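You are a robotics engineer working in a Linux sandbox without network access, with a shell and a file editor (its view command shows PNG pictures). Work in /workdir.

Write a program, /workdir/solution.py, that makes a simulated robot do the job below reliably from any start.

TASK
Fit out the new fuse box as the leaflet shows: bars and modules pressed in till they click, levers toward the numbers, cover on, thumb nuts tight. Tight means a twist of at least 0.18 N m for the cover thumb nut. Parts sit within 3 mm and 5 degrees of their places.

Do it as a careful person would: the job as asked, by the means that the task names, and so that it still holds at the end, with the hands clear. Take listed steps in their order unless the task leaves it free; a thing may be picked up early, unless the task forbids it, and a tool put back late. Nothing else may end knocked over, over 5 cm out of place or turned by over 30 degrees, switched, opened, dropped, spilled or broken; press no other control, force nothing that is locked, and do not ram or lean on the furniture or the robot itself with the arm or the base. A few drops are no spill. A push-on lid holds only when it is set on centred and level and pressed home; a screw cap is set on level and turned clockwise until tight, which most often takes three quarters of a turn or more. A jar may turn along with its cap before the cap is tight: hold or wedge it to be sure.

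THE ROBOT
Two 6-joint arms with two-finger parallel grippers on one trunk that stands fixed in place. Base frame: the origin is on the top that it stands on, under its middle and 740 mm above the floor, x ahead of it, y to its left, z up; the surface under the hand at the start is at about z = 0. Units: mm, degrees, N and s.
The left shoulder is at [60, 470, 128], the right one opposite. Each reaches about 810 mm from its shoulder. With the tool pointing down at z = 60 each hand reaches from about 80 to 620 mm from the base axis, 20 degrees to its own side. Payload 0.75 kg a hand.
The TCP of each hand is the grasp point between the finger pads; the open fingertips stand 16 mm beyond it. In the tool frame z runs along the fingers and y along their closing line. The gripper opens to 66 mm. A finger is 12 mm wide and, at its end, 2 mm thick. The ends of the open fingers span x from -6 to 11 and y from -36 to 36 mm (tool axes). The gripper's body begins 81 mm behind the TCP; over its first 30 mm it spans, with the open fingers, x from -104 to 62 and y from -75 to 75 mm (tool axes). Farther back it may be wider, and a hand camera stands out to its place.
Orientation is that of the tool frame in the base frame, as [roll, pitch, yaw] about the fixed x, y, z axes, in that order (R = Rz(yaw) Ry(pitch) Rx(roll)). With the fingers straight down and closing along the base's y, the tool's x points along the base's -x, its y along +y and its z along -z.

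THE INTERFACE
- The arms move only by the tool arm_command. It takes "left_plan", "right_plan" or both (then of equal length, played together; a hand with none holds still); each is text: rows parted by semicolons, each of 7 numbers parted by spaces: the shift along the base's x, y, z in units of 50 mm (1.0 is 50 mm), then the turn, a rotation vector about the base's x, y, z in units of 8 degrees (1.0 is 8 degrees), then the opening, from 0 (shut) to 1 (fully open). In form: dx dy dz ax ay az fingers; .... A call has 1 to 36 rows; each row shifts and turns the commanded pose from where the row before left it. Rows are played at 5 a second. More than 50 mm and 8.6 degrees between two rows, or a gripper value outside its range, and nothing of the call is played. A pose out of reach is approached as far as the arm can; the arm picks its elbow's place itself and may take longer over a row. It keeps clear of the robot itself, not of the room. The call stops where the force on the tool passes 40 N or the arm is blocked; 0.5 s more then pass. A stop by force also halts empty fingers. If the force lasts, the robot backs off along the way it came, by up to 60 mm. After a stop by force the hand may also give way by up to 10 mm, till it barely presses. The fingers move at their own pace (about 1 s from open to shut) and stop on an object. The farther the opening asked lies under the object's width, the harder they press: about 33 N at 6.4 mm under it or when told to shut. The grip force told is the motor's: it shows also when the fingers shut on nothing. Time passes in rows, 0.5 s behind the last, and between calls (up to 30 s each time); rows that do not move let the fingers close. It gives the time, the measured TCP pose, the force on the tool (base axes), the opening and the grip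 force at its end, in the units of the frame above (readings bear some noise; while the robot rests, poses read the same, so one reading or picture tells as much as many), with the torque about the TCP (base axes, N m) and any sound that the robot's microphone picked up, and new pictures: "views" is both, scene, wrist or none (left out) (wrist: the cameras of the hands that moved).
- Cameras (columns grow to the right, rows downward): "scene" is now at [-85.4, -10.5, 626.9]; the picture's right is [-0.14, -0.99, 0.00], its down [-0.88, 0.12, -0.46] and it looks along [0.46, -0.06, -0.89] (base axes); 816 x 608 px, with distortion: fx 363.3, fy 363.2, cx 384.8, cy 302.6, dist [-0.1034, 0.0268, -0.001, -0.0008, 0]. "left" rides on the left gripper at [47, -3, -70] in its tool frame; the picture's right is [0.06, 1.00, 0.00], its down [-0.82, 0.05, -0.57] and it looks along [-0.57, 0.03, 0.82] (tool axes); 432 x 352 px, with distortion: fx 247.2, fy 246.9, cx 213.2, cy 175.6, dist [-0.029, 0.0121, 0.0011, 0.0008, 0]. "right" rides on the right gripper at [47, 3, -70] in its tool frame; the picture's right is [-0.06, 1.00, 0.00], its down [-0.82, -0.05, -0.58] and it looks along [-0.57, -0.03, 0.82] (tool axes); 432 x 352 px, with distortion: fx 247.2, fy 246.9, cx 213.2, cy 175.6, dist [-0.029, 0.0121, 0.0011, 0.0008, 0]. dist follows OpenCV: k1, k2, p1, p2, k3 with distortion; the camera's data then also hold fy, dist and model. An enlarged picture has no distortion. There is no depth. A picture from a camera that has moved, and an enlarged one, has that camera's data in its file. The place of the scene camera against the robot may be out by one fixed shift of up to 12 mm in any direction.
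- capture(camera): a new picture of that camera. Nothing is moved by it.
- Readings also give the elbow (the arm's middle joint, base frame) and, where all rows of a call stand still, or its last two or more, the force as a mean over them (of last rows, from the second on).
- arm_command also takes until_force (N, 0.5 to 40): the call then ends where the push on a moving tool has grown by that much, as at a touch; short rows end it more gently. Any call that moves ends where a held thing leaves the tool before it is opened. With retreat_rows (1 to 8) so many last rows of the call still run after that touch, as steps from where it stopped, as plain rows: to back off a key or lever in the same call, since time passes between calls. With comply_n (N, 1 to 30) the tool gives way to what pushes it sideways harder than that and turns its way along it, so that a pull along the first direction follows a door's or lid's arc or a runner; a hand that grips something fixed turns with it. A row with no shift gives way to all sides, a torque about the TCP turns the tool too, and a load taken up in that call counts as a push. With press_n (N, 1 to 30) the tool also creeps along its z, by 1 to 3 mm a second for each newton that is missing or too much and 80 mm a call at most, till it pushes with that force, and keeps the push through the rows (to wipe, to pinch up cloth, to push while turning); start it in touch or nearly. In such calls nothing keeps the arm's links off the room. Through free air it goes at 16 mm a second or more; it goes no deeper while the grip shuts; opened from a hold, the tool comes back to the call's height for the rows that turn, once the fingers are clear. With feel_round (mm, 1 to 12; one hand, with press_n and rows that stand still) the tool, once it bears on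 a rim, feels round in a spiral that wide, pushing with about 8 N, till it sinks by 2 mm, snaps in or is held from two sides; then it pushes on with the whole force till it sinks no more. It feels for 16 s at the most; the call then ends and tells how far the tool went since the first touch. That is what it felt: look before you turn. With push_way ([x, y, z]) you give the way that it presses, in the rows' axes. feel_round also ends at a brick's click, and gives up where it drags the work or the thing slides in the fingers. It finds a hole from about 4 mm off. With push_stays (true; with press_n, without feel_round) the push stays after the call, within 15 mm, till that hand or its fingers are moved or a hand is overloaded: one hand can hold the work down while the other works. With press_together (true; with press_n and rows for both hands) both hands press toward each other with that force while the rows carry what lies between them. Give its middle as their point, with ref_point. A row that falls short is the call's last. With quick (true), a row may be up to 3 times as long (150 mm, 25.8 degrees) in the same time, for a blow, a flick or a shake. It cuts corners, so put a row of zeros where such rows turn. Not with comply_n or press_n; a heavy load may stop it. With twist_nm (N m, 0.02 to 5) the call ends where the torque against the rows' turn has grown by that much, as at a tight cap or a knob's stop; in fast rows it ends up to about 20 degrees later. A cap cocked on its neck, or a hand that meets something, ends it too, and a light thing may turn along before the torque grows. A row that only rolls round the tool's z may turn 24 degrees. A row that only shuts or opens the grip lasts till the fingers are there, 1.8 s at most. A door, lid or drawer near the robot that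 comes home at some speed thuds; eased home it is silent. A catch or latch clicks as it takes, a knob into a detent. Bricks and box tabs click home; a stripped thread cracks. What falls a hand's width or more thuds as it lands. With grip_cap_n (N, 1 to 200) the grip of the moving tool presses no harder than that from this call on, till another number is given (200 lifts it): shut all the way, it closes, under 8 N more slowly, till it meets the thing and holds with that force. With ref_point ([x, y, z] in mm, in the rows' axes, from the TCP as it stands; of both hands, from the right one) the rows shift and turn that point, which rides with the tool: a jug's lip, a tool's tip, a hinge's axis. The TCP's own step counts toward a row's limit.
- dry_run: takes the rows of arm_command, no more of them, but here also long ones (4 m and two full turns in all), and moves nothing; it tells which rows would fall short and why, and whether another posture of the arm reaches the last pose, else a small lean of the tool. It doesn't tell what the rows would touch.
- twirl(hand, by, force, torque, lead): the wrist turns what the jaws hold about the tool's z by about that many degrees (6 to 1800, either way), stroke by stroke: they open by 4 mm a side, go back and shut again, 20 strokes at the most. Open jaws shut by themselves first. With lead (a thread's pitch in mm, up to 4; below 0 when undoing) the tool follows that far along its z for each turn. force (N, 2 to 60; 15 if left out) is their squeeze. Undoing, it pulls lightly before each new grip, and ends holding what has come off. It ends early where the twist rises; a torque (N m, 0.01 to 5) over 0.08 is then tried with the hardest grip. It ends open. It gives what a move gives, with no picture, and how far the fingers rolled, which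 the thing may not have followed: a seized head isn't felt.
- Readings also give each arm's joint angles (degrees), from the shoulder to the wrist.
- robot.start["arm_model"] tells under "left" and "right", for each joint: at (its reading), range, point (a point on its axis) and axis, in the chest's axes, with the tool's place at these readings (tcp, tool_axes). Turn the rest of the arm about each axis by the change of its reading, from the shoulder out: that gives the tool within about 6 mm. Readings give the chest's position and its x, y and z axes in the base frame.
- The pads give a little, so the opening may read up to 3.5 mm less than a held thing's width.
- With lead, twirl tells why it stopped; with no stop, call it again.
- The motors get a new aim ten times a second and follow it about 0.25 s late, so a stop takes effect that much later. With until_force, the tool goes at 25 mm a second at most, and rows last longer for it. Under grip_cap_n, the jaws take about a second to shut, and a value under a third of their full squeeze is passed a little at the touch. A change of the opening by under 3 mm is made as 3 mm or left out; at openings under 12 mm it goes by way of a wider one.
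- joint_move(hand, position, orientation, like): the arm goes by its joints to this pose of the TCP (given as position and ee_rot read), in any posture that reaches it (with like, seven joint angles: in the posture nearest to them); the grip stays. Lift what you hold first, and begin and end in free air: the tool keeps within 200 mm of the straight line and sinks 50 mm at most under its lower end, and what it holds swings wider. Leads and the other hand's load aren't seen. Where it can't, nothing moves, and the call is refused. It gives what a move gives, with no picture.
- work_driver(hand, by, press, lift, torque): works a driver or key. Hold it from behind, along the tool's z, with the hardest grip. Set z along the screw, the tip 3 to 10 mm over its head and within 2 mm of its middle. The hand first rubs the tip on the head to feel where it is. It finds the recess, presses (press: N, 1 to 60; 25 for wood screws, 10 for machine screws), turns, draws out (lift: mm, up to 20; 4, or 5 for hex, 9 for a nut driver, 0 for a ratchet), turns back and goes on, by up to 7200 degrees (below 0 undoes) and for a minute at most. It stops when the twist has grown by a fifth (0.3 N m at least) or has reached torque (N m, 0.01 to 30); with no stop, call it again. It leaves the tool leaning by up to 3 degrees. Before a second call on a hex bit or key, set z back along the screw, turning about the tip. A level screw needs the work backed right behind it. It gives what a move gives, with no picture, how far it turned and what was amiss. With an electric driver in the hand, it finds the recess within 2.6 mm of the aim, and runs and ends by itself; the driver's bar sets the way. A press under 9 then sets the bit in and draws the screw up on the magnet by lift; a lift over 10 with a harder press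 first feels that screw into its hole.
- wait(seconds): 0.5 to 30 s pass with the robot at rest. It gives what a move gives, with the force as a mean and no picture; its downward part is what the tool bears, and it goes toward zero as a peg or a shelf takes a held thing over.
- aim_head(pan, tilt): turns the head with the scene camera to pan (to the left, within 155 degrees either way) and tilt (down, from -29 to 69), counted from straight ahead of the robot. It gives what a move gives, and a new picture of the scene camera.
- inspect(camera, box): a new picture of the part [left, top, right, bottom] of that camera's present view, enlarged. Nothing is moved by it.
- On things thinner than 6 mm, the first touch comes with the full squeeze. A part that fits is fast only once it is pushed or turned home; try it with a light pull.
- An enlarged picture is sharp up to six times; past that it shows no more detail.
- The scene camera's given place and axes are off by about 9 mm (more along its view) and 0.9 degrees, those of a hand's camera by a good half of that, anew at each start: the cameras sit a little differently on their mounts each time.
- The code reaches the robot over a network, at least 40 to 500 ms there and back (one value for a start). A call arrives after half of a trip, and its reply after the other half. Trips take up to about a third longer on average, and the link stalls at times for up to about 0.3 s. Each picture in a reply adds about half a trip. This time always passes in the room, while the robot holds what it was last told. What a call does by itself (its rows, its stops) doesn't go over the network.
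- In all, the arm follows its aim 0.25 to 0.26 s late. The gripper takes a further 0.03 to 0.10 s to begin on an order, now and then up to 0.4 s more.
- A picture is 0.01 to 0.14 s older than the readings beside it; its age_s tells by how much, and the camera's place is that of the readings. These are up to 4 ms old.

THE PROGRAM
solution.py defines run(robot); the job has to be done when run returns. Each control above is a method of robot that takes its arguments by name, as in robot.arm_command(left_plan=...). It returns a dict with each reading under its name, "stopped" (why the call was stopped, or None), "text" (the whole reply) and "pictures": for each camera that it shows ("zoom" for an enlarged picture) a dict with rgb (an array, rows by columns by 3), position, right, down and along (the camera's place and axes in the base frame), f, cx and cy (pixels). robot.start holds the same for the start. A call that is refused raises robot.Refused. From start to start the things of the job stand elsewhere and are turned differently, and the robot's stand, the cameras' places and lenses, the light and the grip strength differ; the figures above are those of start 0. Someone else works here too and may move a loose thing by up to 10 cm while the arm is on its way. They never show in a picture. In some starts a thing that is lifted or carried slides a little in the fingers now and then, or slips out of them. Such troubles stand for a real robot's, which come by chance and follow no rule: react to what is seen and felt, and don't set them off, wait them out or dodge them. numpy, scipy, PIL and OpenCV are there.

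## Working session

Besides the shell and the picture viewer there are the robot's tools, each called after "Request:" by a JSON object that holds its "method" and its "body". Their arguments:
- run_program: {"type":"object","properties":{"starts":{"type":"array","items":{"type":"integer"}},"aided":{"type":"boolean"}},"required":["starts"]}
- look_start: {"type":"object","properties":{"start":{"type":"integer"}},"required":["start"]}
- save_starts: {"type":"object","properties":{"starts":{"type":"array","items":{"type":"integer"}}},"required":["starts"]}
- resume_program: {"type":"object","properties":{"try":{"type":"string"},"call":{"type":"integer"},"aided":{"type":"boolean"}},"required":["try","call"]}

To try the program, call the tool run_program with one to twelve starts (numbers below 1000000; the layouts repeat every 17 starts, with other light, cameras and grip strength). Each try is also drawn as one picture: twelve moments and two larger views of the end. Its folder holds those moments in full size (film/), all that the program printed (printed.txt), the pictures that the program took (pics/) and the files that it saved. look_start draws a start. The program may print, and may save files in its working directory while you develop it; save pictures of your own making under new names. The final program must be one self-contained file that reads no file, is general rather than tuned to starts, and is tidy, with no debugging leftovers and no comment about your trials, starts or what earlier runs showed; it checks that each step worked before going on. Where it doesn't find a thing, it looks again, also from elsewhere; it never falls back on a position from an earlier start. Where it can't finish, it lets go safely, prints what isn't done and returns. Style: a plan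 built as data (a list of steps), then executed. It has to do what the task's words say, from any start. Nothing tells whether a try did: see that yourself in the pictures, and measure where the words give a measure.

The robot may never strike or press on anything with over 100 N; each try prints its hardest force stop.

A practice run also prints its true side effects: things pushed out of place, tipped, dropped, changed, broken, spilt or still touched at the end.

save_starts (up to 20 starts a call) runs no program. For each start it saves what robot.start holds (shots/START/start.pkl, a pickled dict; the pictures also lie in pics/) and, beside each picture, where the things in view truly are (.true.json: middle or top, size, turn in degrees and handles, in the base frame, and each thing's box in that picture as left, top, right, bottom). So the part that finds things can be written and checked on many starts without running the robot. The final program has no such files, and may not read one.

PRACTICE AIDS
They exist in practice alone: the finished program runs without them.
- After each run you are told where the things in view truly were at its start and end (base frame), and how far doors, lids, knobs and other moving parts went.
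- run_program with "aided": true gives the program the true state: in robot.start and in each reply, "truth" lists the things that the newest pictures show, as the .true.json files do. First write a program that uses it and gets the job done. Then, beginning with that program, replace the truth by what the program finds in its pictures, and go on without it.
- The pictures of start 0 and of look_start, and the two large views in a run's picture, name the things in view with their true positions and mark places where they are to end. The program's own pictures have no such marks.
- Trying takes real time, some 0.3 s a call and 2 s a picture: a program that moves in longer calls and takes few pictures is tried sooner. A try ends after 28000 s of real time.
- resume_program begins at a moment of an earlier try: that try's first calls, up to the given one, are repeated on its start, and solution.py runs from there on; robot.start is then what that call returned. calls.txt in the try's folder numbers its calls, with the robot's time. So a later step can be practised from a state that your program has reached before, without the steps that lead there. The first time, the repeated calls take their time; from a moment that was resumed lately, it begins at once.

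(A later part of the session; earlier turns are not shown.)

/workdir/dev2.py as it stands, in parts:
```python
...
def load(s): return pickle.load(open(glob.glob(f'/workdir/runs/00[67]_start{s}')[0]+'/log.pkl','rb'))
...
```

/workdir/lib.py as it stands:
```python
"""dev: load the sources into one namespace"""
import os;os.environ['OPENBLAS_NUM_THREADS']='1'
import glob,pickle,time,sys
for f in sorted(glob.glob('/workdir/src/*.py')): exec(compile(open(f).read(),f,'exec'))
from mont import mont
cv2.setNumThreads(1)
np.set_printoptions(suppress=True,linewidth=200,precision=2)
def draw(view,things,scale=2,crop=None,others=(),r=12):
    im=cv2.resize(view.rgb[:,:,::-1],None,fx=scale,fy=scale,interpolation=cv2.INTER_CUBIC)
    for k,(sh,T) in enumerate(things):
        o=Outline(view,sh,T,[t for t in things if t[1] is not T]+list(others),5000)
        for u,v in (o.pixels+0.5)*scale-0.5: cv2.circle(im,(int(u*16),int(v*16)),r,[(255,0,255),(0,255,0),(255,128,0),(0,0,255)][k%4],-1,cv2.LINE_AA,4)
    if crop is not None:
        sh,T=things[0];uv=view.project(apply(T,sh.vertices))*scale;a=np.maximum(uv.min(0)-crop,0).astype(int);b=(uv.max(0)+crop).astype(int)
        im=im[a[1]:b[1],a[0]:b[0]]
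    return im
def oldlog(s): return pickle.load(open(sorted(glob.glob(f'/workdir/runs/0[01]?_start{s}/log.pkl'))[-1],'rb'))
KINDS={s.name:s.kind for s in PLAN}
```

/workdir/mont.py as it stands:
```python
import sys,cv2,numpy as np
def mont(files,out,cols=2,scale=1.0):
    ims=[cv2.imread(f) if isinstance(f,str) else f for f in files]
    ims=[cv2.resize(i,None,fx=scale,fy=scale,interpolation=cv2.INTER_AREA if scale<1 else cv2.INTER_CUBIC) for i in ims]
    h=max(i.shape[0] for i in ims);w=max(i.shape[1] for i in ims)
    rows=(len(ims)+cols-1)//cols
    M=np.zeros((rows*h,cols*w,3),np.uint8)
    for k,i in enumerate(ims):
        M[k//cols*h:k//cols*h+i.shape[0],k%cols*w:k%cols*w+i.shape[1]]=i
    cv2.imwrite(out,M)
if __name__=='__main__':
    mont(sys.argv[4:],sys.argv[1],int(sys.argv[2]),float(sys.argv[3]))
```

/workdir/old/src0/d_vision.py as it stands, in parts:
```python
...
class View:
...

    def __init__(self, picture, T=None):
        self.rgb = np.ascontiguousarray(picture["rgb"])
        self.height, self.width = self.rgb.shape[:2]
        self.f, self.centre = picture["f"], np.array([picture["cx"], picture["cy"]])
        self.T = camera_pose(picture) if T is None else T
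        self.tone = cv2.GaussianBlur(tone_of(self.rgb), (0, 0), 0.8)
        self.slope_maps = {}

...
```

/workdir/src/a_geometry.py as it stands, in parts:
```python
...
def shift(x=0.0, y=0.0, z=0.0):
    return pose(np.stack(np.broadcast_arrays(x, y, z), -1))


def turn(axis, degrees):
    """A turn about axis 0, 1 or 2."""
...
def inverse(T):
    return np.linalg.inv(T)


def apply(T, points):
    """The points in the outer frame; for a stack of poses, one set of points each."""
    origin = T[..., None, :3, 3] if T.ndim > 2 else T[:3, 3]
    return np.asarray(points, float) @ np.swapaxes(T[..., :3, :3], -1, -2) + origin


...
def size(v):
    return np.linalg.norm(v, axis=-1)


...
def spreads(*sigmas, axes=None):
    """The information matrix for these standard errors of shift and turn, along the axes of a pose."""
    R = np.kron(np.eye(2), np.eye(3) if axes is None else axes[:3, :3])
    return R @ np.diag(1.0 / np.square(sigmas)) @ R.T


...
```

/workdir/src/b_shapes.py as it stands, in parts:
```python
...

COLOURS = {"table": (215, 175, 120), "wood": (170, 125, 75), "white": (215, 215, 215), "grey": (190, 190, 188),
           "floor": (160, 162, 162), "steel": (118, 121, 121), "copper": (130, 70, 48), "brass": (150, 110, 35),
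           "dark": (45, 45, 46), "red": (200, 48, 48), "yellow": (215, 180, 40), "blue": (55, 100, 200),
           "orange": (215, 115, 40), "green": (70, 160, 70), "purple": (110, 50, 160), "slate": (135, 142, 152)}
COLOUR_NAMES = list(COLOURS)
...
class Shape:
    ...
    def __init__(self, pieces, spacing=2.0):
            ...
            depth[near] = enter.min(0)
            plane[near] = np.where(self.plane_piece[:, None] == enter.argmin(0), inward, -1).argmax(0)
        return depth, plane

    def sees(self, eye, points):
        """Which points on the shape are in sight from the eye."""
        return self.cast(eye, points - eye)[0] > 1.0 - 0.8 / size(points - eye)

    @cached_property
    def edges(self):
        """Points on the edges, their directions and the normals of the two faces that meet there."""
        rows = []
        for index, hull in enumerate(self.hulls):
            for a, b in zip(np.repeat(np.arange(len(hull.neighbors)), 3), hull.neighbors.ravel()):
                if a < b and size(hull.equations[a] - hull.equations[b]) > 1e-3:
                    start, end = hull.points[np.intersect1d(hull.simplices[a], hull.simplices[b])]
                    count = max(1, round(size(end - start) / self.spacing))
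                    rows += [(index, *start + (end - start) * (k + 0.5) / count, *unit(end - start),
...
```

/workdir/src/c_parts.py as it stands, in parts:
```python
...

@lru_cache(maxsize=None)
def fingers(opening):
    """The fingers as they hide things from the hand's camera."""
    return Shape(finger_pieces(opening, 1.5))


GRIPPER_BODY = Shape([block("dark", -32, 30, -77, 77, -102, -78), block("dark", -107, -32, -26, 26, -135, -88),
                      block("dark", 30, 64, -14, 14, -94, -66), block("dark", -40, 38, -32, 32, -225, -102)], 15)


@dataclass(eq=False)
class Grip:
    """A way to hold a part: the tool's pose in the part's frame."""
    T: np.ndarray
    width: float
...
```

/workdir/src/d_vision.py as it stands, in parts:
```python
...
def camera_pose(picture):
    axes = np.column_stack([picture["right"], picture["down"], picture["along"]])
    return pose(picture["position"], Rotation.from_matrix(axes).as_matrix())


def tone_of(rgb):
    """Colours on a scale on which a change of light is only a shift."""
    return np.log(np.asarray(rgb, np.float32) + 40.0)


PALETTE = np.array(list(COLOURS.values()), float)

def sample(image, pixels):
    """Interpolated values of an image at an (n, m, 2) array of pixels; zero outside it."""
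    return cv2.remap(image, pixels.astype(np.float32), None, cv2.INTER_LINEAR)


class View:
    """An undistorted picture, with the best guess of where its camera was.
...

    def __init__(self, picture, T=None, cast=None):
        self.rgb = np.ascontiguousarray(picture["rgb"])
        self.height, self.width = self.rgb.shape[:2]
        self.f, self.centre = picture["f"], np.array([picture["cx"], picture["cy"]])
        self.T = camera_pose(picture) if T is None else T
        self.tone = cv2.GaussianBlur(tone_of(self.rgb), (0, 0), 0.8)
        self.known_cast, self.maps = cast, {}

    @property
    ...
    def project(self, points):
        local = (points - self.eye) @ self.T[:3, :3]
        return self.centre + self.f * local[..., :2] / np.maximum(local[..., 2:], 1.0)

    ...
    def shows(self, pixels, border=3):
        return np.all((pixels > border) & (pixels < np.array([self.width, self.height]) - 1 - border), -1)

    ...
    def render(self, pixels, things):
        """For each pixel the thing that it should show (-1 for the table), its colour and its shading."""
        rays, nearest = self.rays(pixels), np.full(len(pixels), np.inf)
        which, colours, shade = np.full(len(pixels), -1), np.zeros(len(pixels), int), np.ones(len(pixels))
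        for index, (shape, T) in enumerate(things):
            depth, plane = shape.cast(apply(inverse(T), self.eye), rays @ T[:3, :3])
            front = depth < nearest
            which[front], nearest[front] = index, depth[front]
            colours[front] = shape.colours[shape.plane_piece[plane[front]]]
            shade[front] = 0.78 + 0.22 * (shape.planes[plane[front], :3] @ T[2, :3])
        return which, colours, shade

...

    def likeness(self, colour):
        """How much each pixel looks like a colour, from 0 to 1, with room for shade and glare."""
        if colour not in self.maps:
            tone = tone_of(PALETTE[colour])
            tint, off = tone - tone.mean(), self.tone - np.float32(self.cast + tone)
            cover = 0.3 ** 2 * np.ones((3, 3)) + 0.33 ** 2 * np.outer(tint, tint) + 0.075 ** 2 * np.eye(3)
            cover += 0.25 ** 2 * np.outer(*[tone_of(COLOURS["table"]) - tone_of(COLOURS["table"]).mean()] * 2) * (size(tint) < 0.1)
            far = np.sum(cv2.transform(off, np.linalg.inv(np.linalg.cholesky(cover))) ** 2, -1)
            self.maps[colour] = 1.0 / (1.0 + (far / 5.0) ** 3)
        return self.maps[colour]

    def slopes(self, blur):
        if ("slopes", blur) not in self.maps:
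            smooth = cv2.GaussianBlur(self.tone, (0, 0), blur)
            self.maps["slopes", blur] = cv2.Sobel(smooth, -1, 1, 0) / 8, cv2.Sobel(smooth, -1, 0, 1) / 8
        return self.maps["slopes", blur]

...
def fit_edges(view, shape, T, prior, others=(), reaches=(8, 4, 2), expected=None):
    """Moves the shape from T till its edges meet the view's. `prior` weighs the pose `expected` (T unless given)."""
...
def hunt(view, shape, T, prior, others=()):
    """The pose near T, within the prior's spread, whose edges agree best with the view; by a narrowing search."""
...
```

View /workdir/view/a.png

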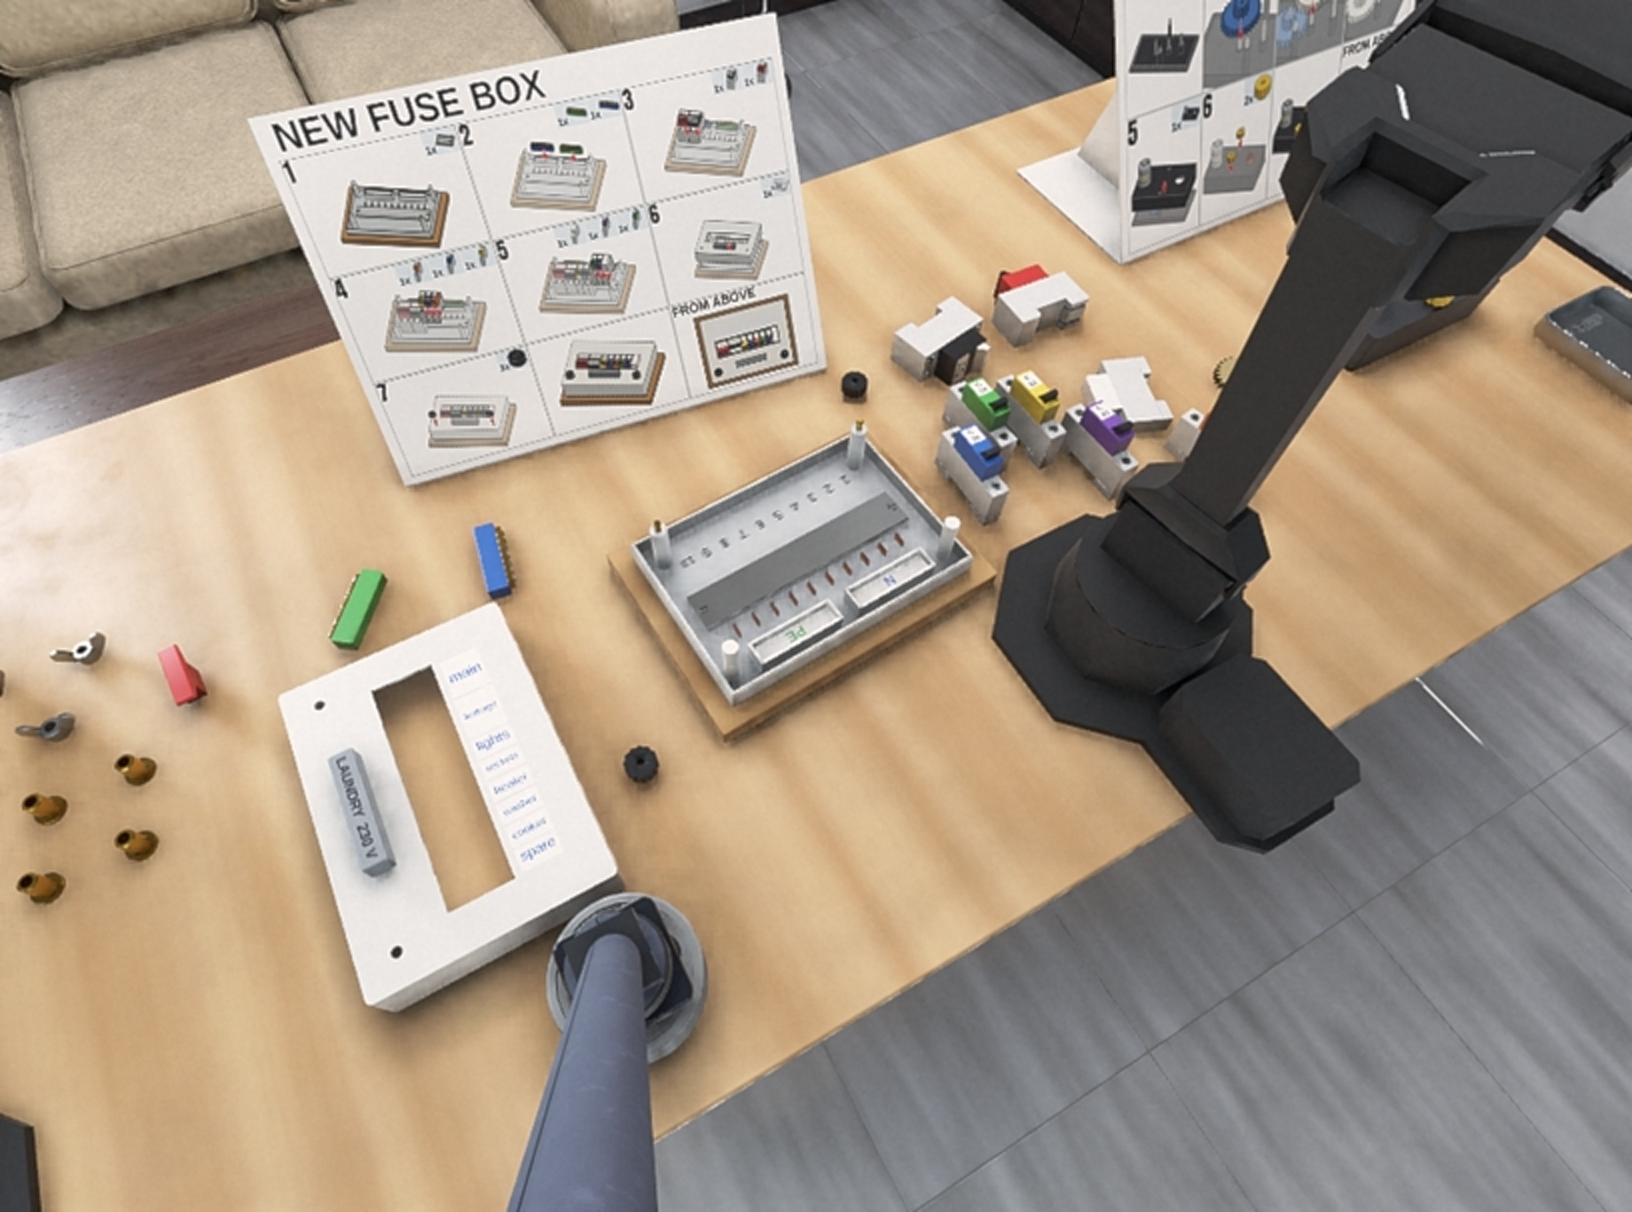

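```bash
cd /workdir && cat >> lib.py <<'EOF'
TN={'neutral terminal bar':['neutral bar'],'earth terminal bar':['earth bar'],'main switch':['main switch'],'earth leakage switch':['earth leakage switch'],'blank module':['blank module'],'fuse box cover':['cover'],
    'circuit breaker':[c+' breaker' for c in ('yellow','blue','orange','green','purple')],'cover thumb nut':['first thumb nut','second thumb nut'],'fuse box base':['base'],'fuse box leaflet':['leaflet']}
KINDS['base']=BASE;KINDS['leaflet']=LEAFLET
def truth_poses(truth):
    out={};cnt={}
    for t in truth:
        if t['name'] not in TN: continue
        k=cnt.get(t['name'],0);cnt[t['name']]=k+1;n=TN[t['name']][k];kind=KINDS[n];x,y,z=t['centre'];yaw=t['yaw']
        if t['tilt']<45: T=shift(x,y,t['foot_top_z'][0])@turn(2,yaw)
        elif 'bar' in n: T=shift(x,y,z)@turn(2,yaw)@turn(0,90)@shift(z=-11.5)
        else: T=shift(x,y,z)@turn(2,yaw+180)@turn(1,-90)@shift(z=-t['size'][2]/2)
        out[n]=T
    return out
EOF
cat > v2.py <<'EOF'
from lib import *
ims=[]
for s in (17,20,23,25):
    L=oldlog(s);P=truth_poses(L['truth']);v=View(L['full'])
    print(s,len(L['zoom']),[t['name'][:8] for t,_ in L['zoom']],L['zoom'][0][1]['f'],v.f,len(L.get('wrist',[])))
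    P.pop('leaflet',None)
    ims.append(draw(v,[(KINDS[n].shape,T) for n,T in P.items()],1.2,r=9)[140:600])
mont(ims,'view/a.png',2)
W=pickle.load(open('wristfit.pkl','rb'));print(type(W),len(W));w=W[0] if isinstance(W,list) else list(W.items())[0];print([type(x) for x in w] if not isinstance(w,dict) else w.keys())
EOF
python3 v2.py; grep -n "wristfit" old/*.py | head
```

```text
17 15 ['fuse box', 'fuse box', 'neutral ', 'earth te', 'main swi', 'earth le', 'circuit ', 'circuit ', 'circuit ', 'circuit ', 'circuit ', 'blank mo', 'cover th', 'cover th', 'gearbox '] 1521.3 363.1 0
20 14 ['fuse box', 'fuse box', 'neutral ', 'earth te', 'main swi', 'earth le', 'circuit ', 'circuit ', 'circuit ', 'circuit ', 'circuit ', 'blank mo', 'cover th', 'cover th'] 1507.8 364.6 0
23 14 ['fuse box', 'fuse box', 'neutral ', 'earth te', 'main swi', 'earth le', 'circuit ', 'circuit ', 'circuit ', 'circuit ', 'circuit ', 'blank mo', 'cover th', 'cover th'] 1529.6 434.5 0
25 14 ['fuse box', 'fuse box', 'neutral ', 'earth te', 'main swi', 'earth le', 'circuit ', 'circuit ', 'circuit ', 'circuit ', 'circuit ', 'blank mo', 'cover th', 'cover th'] 1526.8 390.9 0
<class 'list'> 252
dict_keys(['s', 'h', 'r', 'cmd', 'p', 'T', 'q', 'n', 'info', 'B'])
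old/t3.py:22:pickle.dump(out,open('wristfit.pkl','wb'))
old/t4.py:5:out=pickle.load(open('wristfit.pkl','rb'))
old/t6.py:2:out=pickle.load(open('wristfit.pkl','rb'))
```

View /workdir/view/a.png

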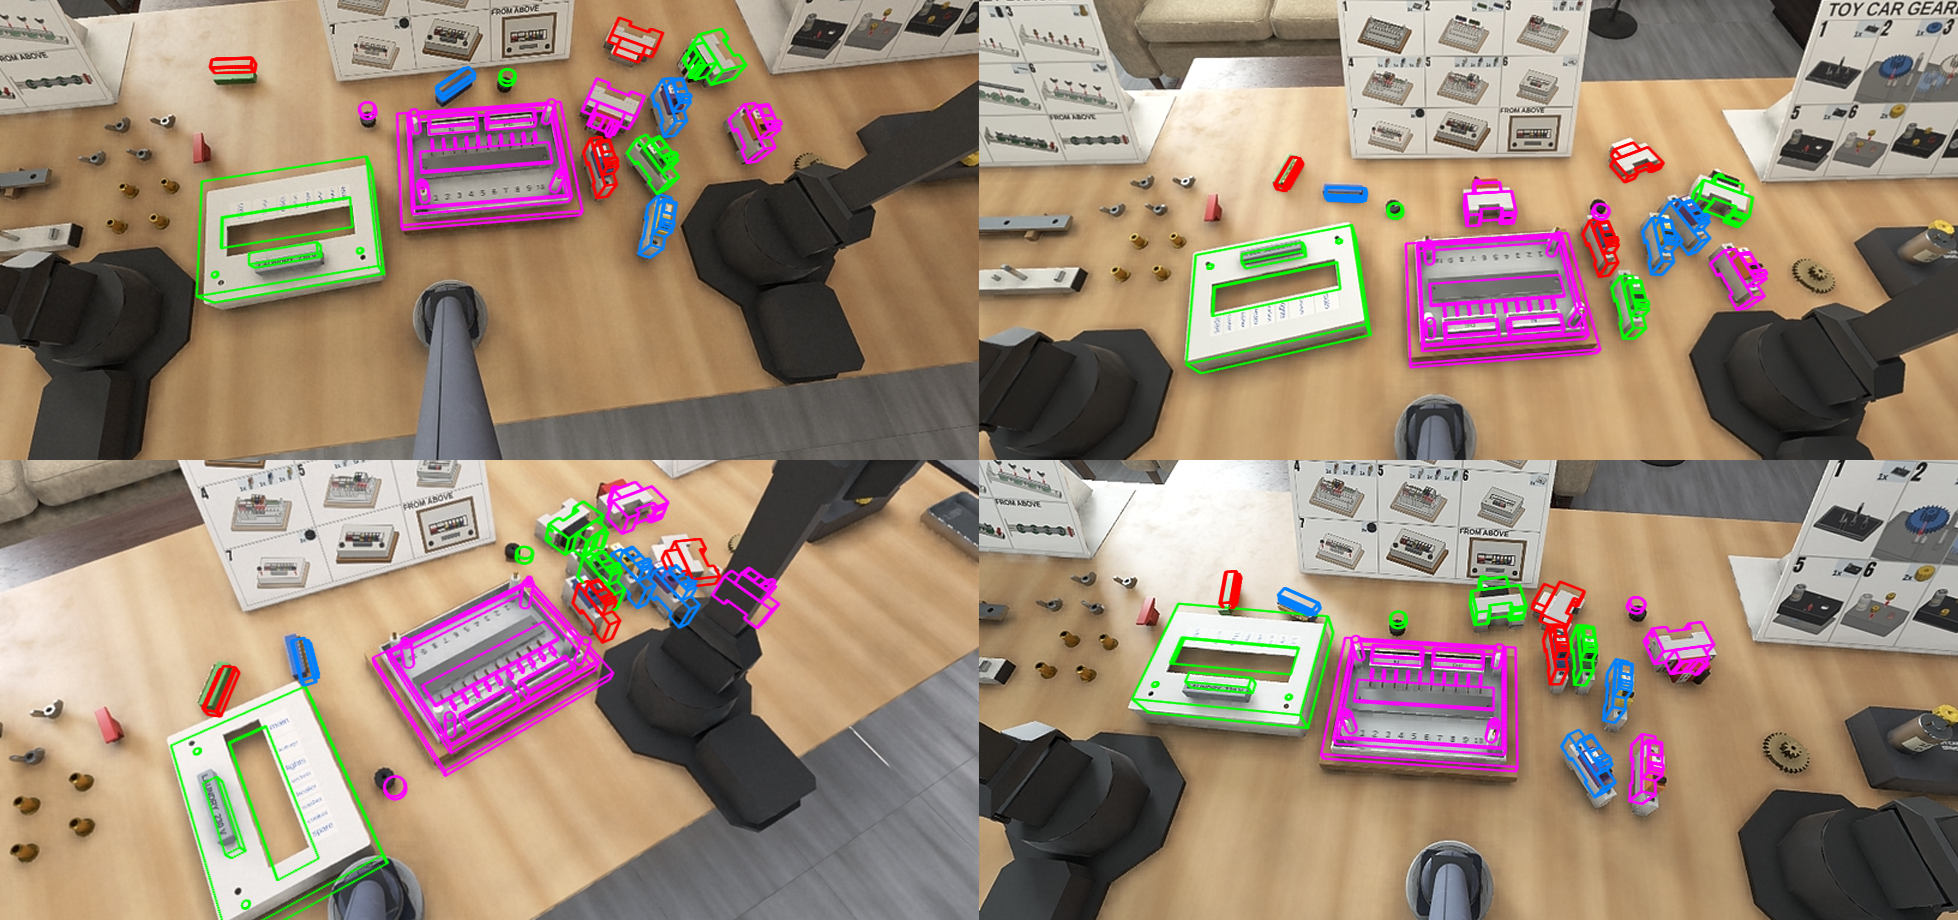

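```bash
cd /workdir && cat > v3.py <<'EOF'
from lib import *
out=[];ims=[]
for s in range(17,27):
    L=oldlog(s);P=truth_poses(L['truth']);P.pop('leaflet',None);full=View(L['full']);cnt={};corr=np.eye(4)
    for t,pic in L['zoom']:
        if t['name'] not in TN: continue
        k=cnt.get(t['name'],0);cnt[t['name']]=k+1;n=TN[t['name']][k]
        if n=='leaflet': continue
        v=View(pic,corr@camera_pose(pic),cast=full.cast);sh=KINDS[n].shape;t0=time.time()
        others=[(KINDS[m].shape,T) for m,T in P.items() if m!=n and size(T[:3,3]-P[n][:3,3])<160 and m not in('base','cover')]
        pr=spreads(12,12,6,1,1,1.5) if n=='base' else spreads(5,5,1,.5,.5,2)
        T=hunt(v,sh,P[n],pr,others);f=fit_edges(v,sh,T,pr,others,(4,2,2),P[n])
        if n=='base': corr=P[n]@inverse(f.T);v.T=corr@v.T;f.T=P[n]
        out.append((s,n,pic,v.T,full.cast,f.T,others,f.quality))
        print(n[:6],'%.2f'%f.quality,end=' ')
        if s in(17,23,25): ims.append(cv2.resize(draw(v,[(sh,f.T)],1,crop=15,others=others,r=10),(240,200)))
    print(time.time()-t0)
pickle.dump([o[:6]+o[7:] for o in out],open('zfit.pkl','wb'))
mont(ims,'view/a.png',7)
S={}
for s,n,pic,Tc,cast,T,others,q in out:
    if q<0.4: continue
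    v=View(pic,Tc,cast);sh=KINDS[n].shape;c=v.project(apply(T,sh.vertices));px=RANDOM.uniform(c.min(0),c.max(0),(3000,2));px=px[v.shows(px)]
    w,col,shade=v.render(px,[(sh,T),*others]);ok=w==0
    for d in((2,0),(-2,0),(0,2),(0,-2)):
        w2,c2,s2=v.render(px+d,[(sh,T),*others]);ok&=(w2==0)&(c2==col)
    tone=sample(v.tone,px[None])[0]-cast
    for k in np.unique(col[ok]):
        for up in(0,1):
            m=ok&(col==k)&((shade>0.95)==up)
            if m.sum()>5: S.setdefault((COLOUR_NAMES[k],'bar' if 'bar' in n else 'nut' if 'nut' in n else n if n in('base','cover','blank module') else 'mod',up),[]).append(np.median(tone[m],0))
for k in sorted(S):
    a=np.array(S[k]);m=np.median(a,0);print(k,len(a),(np.exp(m)-40).round(),'sd lum %.2f'%a.mean(1).std(),'sd chroma',(a-a.mean(1,keepdims=True)).std(0).round(3))
EOF
python3 v3.py
```

```text
base 0.52 cover 0.61 neutra 0.77 earth  0.79 main s 0.59 earth  0.59 yellow 0.43 blue b 0.48 orange 0.55 green  0.54 purple 0.53 blank  0.64 first  0.55 second 0.52 0.08543729782104492
base 0.47 cover 0.65 neutra 0.66 earth  0.54 main s 0.56 earth  0.57 yellow 0.52 blue b 0.50 orange 0.48 green  0.50 purple 0.56 blank  0.46 first  0.56 second 0.58 0.07576537132263184
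base 0.51 cover 0.79 neutra 0.63 earth  0.48 main s 0.56 earth  0.47 yellow 0.57 blue b 0.54 orange 0.58 green  0.57 purple 0.53 blank  0.54 first  0.53 second 0.58 0.07592296600341797
base 0.50 cover 0.65 neutra 0.58 earth  0.46 main s 0.52 earth  0.50 yellow 0.48 blue b 0.52 orange 0.55 green  0.50 purple 0.55 blank  0.52 first  0.53 second 0.49 0.0740044116973877
base 0.51 cover 0.63 neutra 0.77 earth  0.69 main s 0.54 earth  0.60 yellow 0.52 blue b 0.53 orange 0.52 green  0.56 purple 0.40 blank  0.53 first  0.50 second 0.51 0.07751798629760742
base 0.54 cover 0.70 neutra 0.72 earth  0.59 main s 0.54 earth  0.51 yellow 0.44 blue b 0.56 orange 0.47 green  0.57 purple 0.55 blank  0.54 first  0.50 second 0.48 0.07655096054077148
base 0.47 cover 0.55 neutra 0.38 earth  0.72 main s 0.53 earth  0.52 yellow 0.48 blue b 0.52 orange 0.13 green  0.56 purple 0.50 blank  0.58 first  0.45 second 0.54 0.07898283004760742
base 0.54 cover 0.63 neutra 0.63 earth  0.49 main s 0.51 earth  0.46 yellow 0.51 blue b 0.53 orange 0.54 green  0.50 purple 0.52 blank  0.54 first  0.49 second 0.43 0.07667922973632812
base 0.51 cover 0.64 neutra 0.61 earth  0.57 main s 0.52 earth  0.48 yellow 0.46 blue b 0.47 orange 0.47 green  0.49 purple 0.48 blank  0.58 first  0.49 second 0.49 0.07887601852416992
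base 0.52 cover 0.69 neutra 0.71 earth  0.68 main s 0.57 earth  0.56 yellow 0.44 blue b 0.53 orange 0.54 green  0.53 purple 0.51 blank  0.47 first  0.49 second 0.48 0.07600092887878418
('blue', 'bar', 0) 9 [78. 75. 84.] sd lum 0.07 sd chroma [0.07 0.01 0.07]
('blue', 'bar', 1) 9 [136. 175. 212.] sd lum 0.18 sd chroma [0.08 0.01 0.08]
('blue', 'mod', 0) 10 [ 90. 105. 122.] sd lum 0.07 sd chroma [0.05 0.01 0.05]
('blue', 'mod', 1) 10 [ 92. 127. 170.] sd lum 0.02 sd chroma [0.02 0.01 0.02]
('brass', 'bar', 0) 12 [178. 111.  35.] sd lum 0.05 sd chroma [0.05 0.02 0.06]
('brass', 'bar', 1) 18 [181. 131.  47.] sd lum 0.23 sd chroma [0.04 0.01 0.04]
('copper', 'base', 0) 3 [149.  94.  58.] sd lum 0.08 sd chroma [0.03 0.   0.04]
('dark', 'cover', 1) 1 [69. 51. 29.] sd lum 0.00 sd chroma [0. 0. 0.]
('dark', 'mod', 0) 67 [71. 52. 34.] sd lum 0.14 sd chroma [0.07 0.04 0.09]
('dark', 'mod', 1) 69 [74. 64. 49.] sd lum 0.04 sd chroma [0.01 0.01 0.02]
('dark', 'nut', 0) 20 [68. 52. 32.] sd lum 0.08 sd chroma [0.02 0.   0.02]
('dark', 'nut', 1) 20 [79. 70. 56.] sd lum 0.21 sd chroma [0.01 0.   0.02]
('floor', 'base', 1) 10 [211. 193. 156.] sd lum 0.02 sd chroma [0.01 0.   0.02]
('green', 'bar', 0) 10 [ 95. 119.  50.] sd lum 0.04 sd chroma [0.02 0.02 0.02]
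('green', 'bar', 1) 10 [210. 247. 160.] sd lum 0.22 sd chroma [0.03 0.06 0.04]
('green', 'mod', 0) 10 [ 99. 123.  56.] sd lum 0.07 sd chroma [0.02 0.03 0.03]
('green', 'mod', 1) 10 [123. 186.  83.] sd lum 0.03 sd chroma [0.01 0.01 0.02]
('grey', 'bar', 0) 9 [175. 137.  92.] sd lum 0.09 sd chroma [0.04 0.01 0.04]
('grey', 'bar', 1) 7 [177. 153. 116.] sd lum 0.25 sd chroma [0.03 0.   0.03]
('grey', 'blank module', 0) 10 [144. 117.  83.] sd lum 0.07 sd chroma [0.02 0.   0.02]
('grey', 'blank module', 1) 10 [262. 239. 197.] sd lum 0.04 sd chroma [0.02 0.   0.02]
('grey', 'mod', 0) 69 [178. 149. 111.] sd lum 0.11 sd chroma [0.03 0.   0.03]
('grey', 'mod', 1) 69 [240. 216. 174.] sd lum 0.08 sd chroma [0.02 0.   0.02]
('orange', 'mod', 0) 9 [213. 111.  42.] sd lum 0.08 sd chroma [0.02 0.01 0.02]
('orange', 'mod', 1) 9 [272. 156.  63.] sd lum 0.02 sd chroma [0.02 0.01 0.01]
('purple', 'mod', 0) 10 [123.  77. 104.] sd lum 0.09 sd chroma [0.02 0.01 0.03]
('purple', 'mod', 1) 10 [159. 102. 153.] sd lum 0.03 sd chroma [0.02 0.01 0.02]
('red', 'mod', 0) 10 [143.  53.  33.] sd lum 0.13 sd chroma [0.04 0.03 0.02]
('red', 'mod', 1) 10 [254.  82.  61.] sd lum 0.03 sd chroma [0.01 0.   0.01]
('slate', 'cover', 0) 9 [142. 134. 113.] sd lum 0.09 sd chroma [0.02 0.   0.02]
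('slate', 'cover', 1) 10 [214. 203. 171.] sd lum 0.05 sd chroma [0.02 0.   0.02]
('steel', 'base', 0) 9 [151. 139. 110.] sd lum 0.04 sd chroma [0.01 0.   0.01]
('steel', 'base', 1) 10 [162. 148. 119.] sd lum 0.06 sd chroma [0.01 0.   0.02]
('white', 'base', 0) 10 [165. 145. 112.] sd lum 0.05 sd chroma [0.02 0.01 0.02]
('white', 'base', 1) 10 [267. 244. 197.] sd lum 0.03 sd chroma [0.02 0.   0.02]
('white', 'blank module', 0) 9 [193. 155. 107.] sd lum 0.12 sd chroma [0.02 0.   0.02]
('white', 'blank module', 1) 10 [289. 263. 217.] sd lum 0.04 sd chroma [0.02 0.   0.02]
('white', 'cover', 0) 10 [188. 157. 117.] sd lum 0.10 sd chroma [0.02 0.   0.02]
('white', 'cover', 1) 10 [298. 276. 225.] sd lum 0.06 sd chroma [0.02 0.   0.02]
('white', 'mod', 0) 9 [185. 161. 126.] sd lum 0.18 sd chroma [0.04 0.01 0.03]
('white', 'mod', 1) 61 [298. 273. 223.] sd lum 0.04 sd chroma [0.02 0.   0.02]
('wood', 'base', 0) 9 [139.  94.  50.] sd lum 0.05 sd chroma [0.02 0.   0.02]
('wood', 'base', 1) 10 [198. 143.  82.] sd lum 0.04 sd chroma [0.01 0.   0.02]
('yellow', 'mod', 0) 10 [218. 163.  54.] sd lum 0.15 sd chroma [0.03 0.01 0.04]
('yellow', 'mod', 1) 10 [277. 227.  79.] sd lum 0.02 sd chroma [0.02 0.01 0.02]
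```

View /workdir/view/a.png

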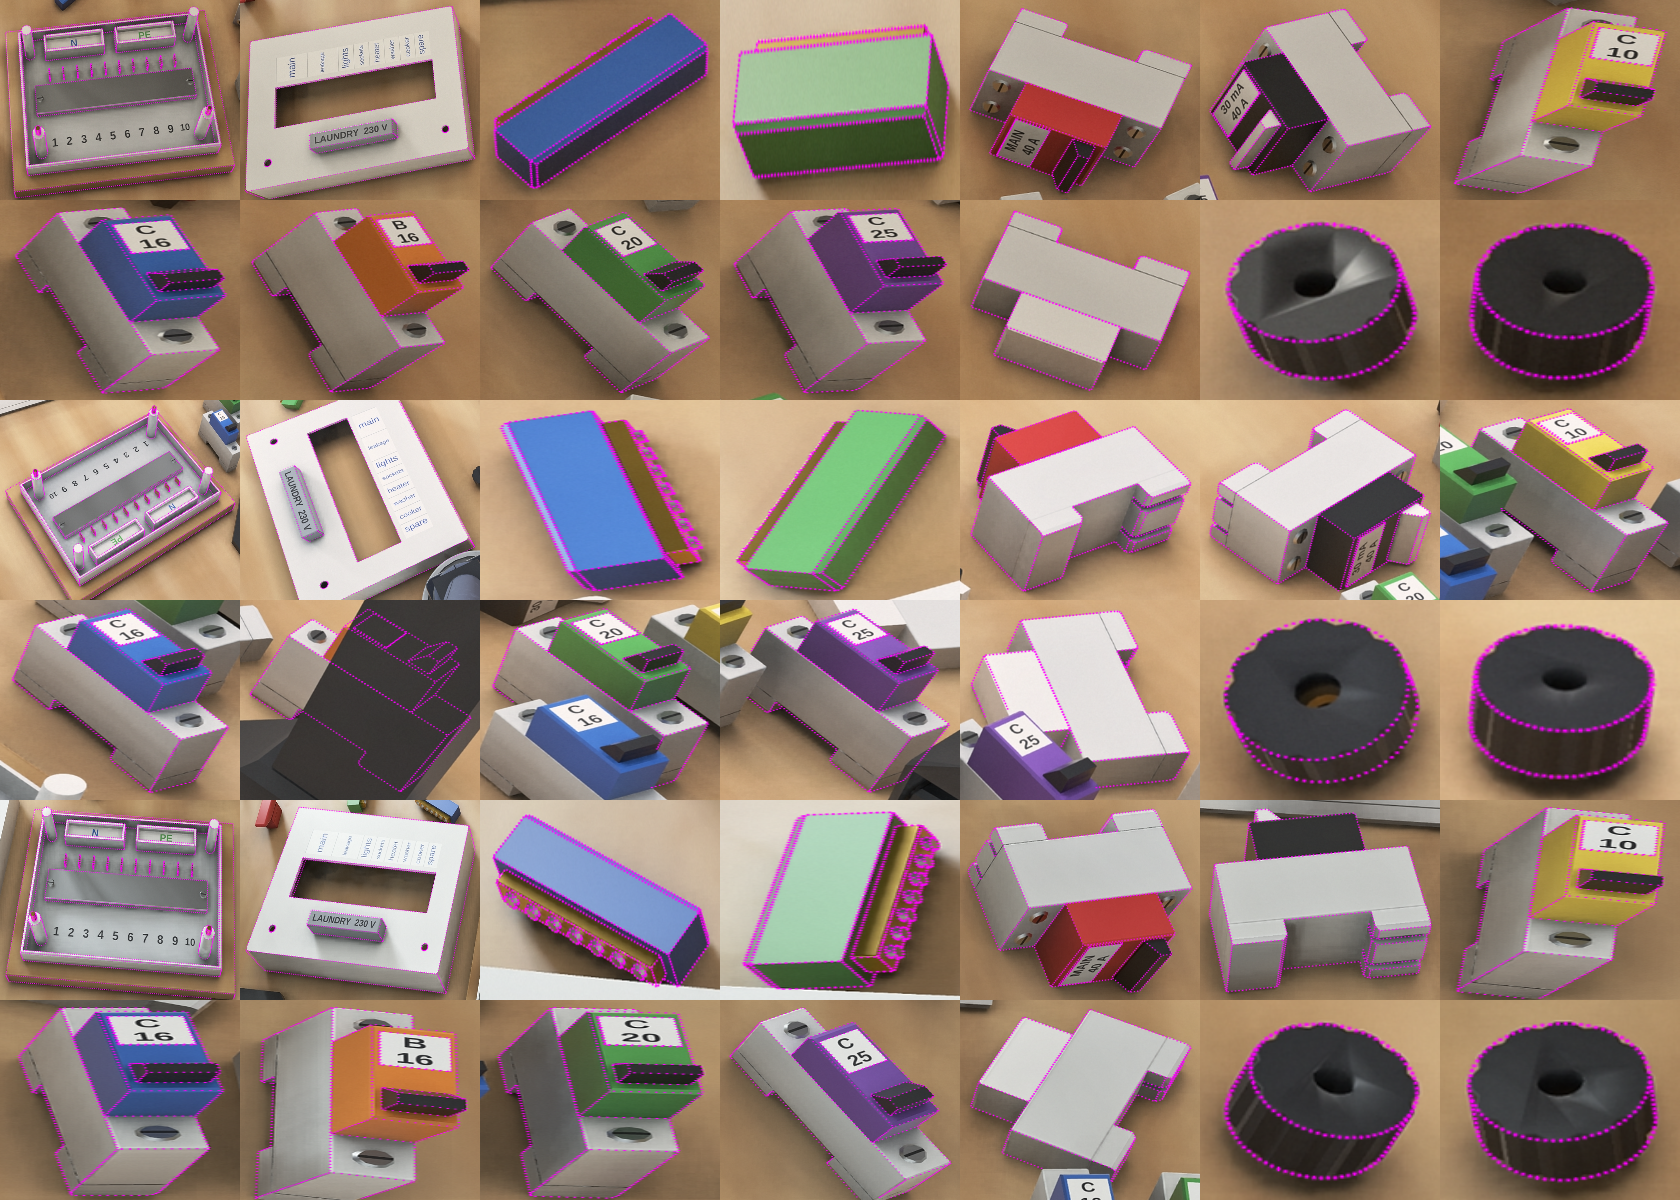

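```bash
cd /workdir && cat > v4.py <<'EOF'
from lib import *
out=pickle.load(open('zfit.pkl','rb'))
S={};R={}
for s,n,pic,Tc,cast,T,q in out:
    if q<0.4: continue
    v=View(pic,Tc,cast);sh=KINDS[n].shape;c=v.project(apply(T,sh.vertices));px=RANDOM.uniform(c.min(0)-40,c.max(0)+40,(3000,2));px=px[v.shows(px)]
    w,col,shade=v.render(px,[(sh,T)]);ok=px[:,0]>0
    for d in((2,0),(-2,0),(0,2),(0,-2)):
        w2,c2,s2=v.render(px+d,[(sh,T)]);ok&=(c2==col)
    rgb=sample(v.rgb,px[None])[0]
    for k in np.unique(col[ok]):
        for up in(0,1):
            m=ok&(col==k)&((shade>0.95)==up)
            if m.sum()>5: S.setdefault((COLOUR_NAMES[k],'bar' if 'bar' in n else 'nut' if 'nut' in n else n if n in('base','cover') else 'mod',up),{}).setdefault(s,[]).append(np.median(rgb[m],0))
for k in sorted(S):
    a=np.array([np.median(x,0) for x in S[k].values()]);t=tone_of(a);print(k,np.median(a,0).round(),'%.2f'%t.mean(1).std(),(t-t.mean(1,keepdims=True)).std(0).round(3),end=' | \n'[:3+k[2]])
for k in [('table','mod',1),('table','cover',1),('table','bar',1),('white','cover',1),('grey','mod',1)]:
    print(k,[np.median(x,0).astype(int).tolist() for x in S[k].values()])
EOF
python3 v4.py
```

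```text
('blue', 'bar', 0) [56. 67. 90.] 0.09 [0.07 0.01 0.08] | ('blue', 'bar', 1) [103. 142. 211.] 0.20 [0.1  0.01 0.1 ] | 
('blue', 'mod', 0) [ 68.  84. 133.] 0.08 [0.05 0.01 0.06] | ('blue', 'mod', 1) [ 66. 102. 167.] 0.08 [0.02 0.01 0.02] | 
('brass', 'bar', 0) [134.  94.  37.] 0.08 [0.04 0.02 0.05] | ('brass', 'bar', 1) [159. 128.  62.] 0.19 [0.03 0.01 0.03] | 
('copper', 'base', 0) [105.  70.  52.] 0.04 [0.01 0.   0.01] | ('dark', 'mod', 0) [50. 42. 34.] 0.06 [0.03 0.03 0.03] | ('dark', 'mod', 1) [52. 50. 49.] 0.08 [0.02 0.   0.02] | 
('dark', 'nut', 0) [47. 40. 34.] 0.08 [0.02 0.   0.02] | ('dark', 'nut', 1) [64. 63. 65.] 0.18 [0.02 0.   0.02] | 
('floor', 'base', 1) [162. 156. 153.] 0.07 [0.03 0.   0.03] | 
('green', 'bar', 0) [ 70. 102.  50.] 0.07 [0.03 0.01 0.02] | ('green', 'bar', 1) [158. 212. 159.] 0.16 [0.03 0.06 0.05] | 
('green', 'mod', 0) [ 70. 101.  59.] 0.08 [0.03 0.03 0.04] | ('green', 'mod', 1) [ 90. 152.  79.] 0.09 [0.02 0.01 0.02] | 
('grey', 'bar', 0) [139. 116.  91.] 0.07 [0.03 0.01 0.04] | ('grey', 'bar', 1) [198. 194. 187.] 0.27 [0.02 0.01 0.03] | 
('grey', 'mod', 0) [130. 124. 109.] 0.05 [0.03 0.01 0.03] | ('grey', 'mod', 1) [189. 184. 177.] 0.08 [0.02 0.   0.02] | 
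('orange', 'mod', 0) [164.  96.  48.] 0.08 [0.04 0.01 0.04] | ('orange', 'mod', 1) [210. 124.  60.] 0.08 [0.04 0.02 0.03] | 
('purple', 'mod', 0) [ 89.  60. 100.] 0.10 [0.02 0.01 0.03] | ('purple', 'mod', 1) [122.  82. 154.] 0.09 [0.02 0.01 0.02] | 
('red', 'mod', 0) [112.  47.  39.] 0.16 [0.03 0.02 0.02] | ('red', 'mod', 1) [196.  62.  58.] 0.08 [0.03 0.01 0.02] | 
('slate', 'cover', 0) [108. 107. 106.] 0.10 [0.03 0.   0.03] | ('slate', 'cover', 1) [162. 167. 175.] 0.06 [0.03 0.   0.03] | 
('steel', 'base', 0) [118. 118. 113.] 0.09 [0.03 0.01 0.02] | ('steel', 'base', 1) [124. 123. 119.] 0.10 [0.03 0.01 0.02] | 
('table', 'bar', 1) [213. 190. 157.] 0.07 [0.04 0.   0.04] | 
('table', 'base', 1) [172. 138. 100.] 0.10 [0.03 0.01 0.02] | 
('table', 'cover', 1) [164. 133.  96.] 0.10 [0.03 0.01 0.03] | 
('table', 'mod', 1) [174. 134.  93.] 0.07 [0.03 0.01 0.03] | 
('table', 'nut', 1) [195. 160. 116.] 0.10 [0.02 0.01 0.02] | 
('white', 'base', 0) [128. 126. 114.] 0.06 [0.03 0.   0.03] | ('white', 'base', 1) [208. 205. 197.] 0.05 [0.02 0.   0.02] | 
('white', 'cover', 0) [139. 128. 121.] 0.05 [0.03 0.   0.03] | ('white', 'cover', 1) [228. 228. 226.] 0.05 [0.02 0.   0.02] | 
('white', 'mod', 0) [142. 127. 111.] 0.10 [0.04 0.02 0.05] | ('white', 'mod', 1) [228. 226. 219.] 0.05 [0.02 0.   0.02] | 
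('wood', 'base', 0) [104.  78.  52.] 0.06 [0.02 0.   0.02] | ('wood', 'base', 1) [156. 116.  79.] 0.07 [0.02 0.01 0.02] | 
('yellow', 'mod', 0) [159. 132.  56.] 0.14 [0.04 0.02 0.04] | ('yellow', 'mod', 1) [221. 190.  77.] 0.08 [0.03 0.01 0.03] | 
('table', 'mod', 1) [[154, 116, 79], [151, 122, 92], [182, 148, 107], [181, 146, 104], [158, 122, 90], [176, 138, 94], [182, 152, 120], [175, 129, 91], [155, 124, 91], [172, 149, 114]]
('table', 'cover', 1) [[149, 116, 81], [151, 125, 95], [204, 177, 135], [180, 144, 103], [160, 125, 93], [180, 141, 96], [190, 157, 119], [162, 121, 86], [135, 110, 82], [166, 145, 110]]
('table', 'bar', 1) [[182, 152, 118], [213, 192, 165], [226, 214, 190], [219, 189, 150], [205, 173, 138], [203, 174, 137], [215, 184, 147], [220, 194, 165], [212, 199, 181], [210, 194, 164]]
('white', 'cover', 1) [[209, 202, 190], [221, 222, 223], [233, 238, 238], [237, 235, 228], [215, 213, 211], [227, 223, 217], [238, 234, 232], [252, 242, 235], [230, 233, 231], [210, 219, 219]]
('grey', 'mod', 1) [[173, 165, 155], [160, 161, 160], [196, 199, 195], [200, 200, 191], [165, 160, 155], [181, 175, 164], [215, 214, 212], [196, 185, 174], [180, 181, 179], [202, 210, 211]]
```

```bash
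cd /workdir && python3 - <<'EOF'
import re
p='src/b_shapes.py';s=open(p).read()
a=s.index('COLOURS = {');b=s.index('COLOUR_NAMES')
s=s[:a]+'''COLOURS = {"table": (178, 140, 98), "wood": (156, 116, 79), "white": (218, 216, 211), "grey": (189, 184, 177),
           "floor": (162, 157, 153), "steel": (124, 123, 120), "copper": (140, 90, 64), "brass": (170, 130, 55),
           "dark": (54, 52, 51), "red": (196, 62, 58), "yellow": (221, 190, 77), "blue": (68, 106, 176),
           "orange": (210, 124, 60), "green": (90, 152, 79), "purple": (122, 82, 154), "slate": (160, 165, 174)}
'''+s[b:]
open(p,'w').write(s)
p='src/d_vision.py';s=open(p).read()
a=s.index('    @cached_property\n    def cast(self)');b=s.index('    def slopes(')
s=s[:a]+'''    def likeness(self, colour):
        """How much each pixel looks like a colour, from 0 to 1."""
        if colour not in self.maps:
            self.maps[colour] = colour_table(colour)[self.colour_cells]
        return self.maps[colour]

'''+s[b:]
s=s.replace('def __init__(self, picture, T=None, cast=None):','def __init__(self, picture, T=None):')
s=s.replace('''        self.known_cast, self.maps = cast, {}
''','''        self.colour_cells = tuple(np.moveaxis(cv2.GaussianBlur(self.rgb, (0, 0), 0.7) // 6, -1, 0))
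        self.maps = {}
''')
s=s.replace('0.78 + 0.22 *','0.68 + 0.32 *')
s=s.replace('''def sample(image''','''@lru_cache(maxsize=None)
def colour_table(colour):
    """For each cell of the colour cube, how much it looks like a colour in light, in shade or under glare."""
    own, glare = PALETTE[colour], np.linspace(0, 1, 8)[:, None] * (0.75 if colour == 0 else 0.42)
    shaded = [own * light * (1 + warm * (1 - light) * np.array([0.2, 0, -0.35]))
              for light in (0.45, 0.58, 0.72, 0.86) for warm in (0, 1)]
    cells = tone_of(np.stack(np.meshgrid(*[np.arange(43) * 6 + 3] * 3, indexing="ij"), -1))
    weights = np.array([[1 / 3, 1 / 3, 1 / 3], [1, 0, -1], [-0.5, 1, -0.5]]).T / (0.13, 0.075, 0.035)
    far = np.min([np.sum(((cells - tone_of(look)) @ weights) ** 2, -1) for look in [*shaded, *own + glare * (250 - own)]], 0)
    likeness = np.float32(1.0 / (1.0 + (far / 4.5) ** 3))
    return likeness if COLOUR_NAMES[colour] in ("table", "wood") else likeness * (1 - 0.75 * colour_table(0))


def sample(image''')
open(p,'w').write(s)
EOF
cat > v5.py <<'EOF'
from lib import *
ims=[]
for s in (19,24,23):
    L=oldlog(s);v=View(L['full']);t0=time.time()
    M=np.array([v.likeness(k) for k in range(len(COLOURS))]);print(time.time()-t0)
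    vis=PALETTE[M.argmax(0)]*(M.max(0)>0.4)[...,None]+np.array([255,0,255])*(M.max(0)<=0.4)[...,None]
    ims+=[v.rgb[:,:,::-1],vis[:,:,::-1].astype(np.uint8)]
mont(ims,'view/a.png',2)
EOF
python3 v5.py
```

```text
0.5885782241821289
0.05875992774963379
0.062339067459106445
```

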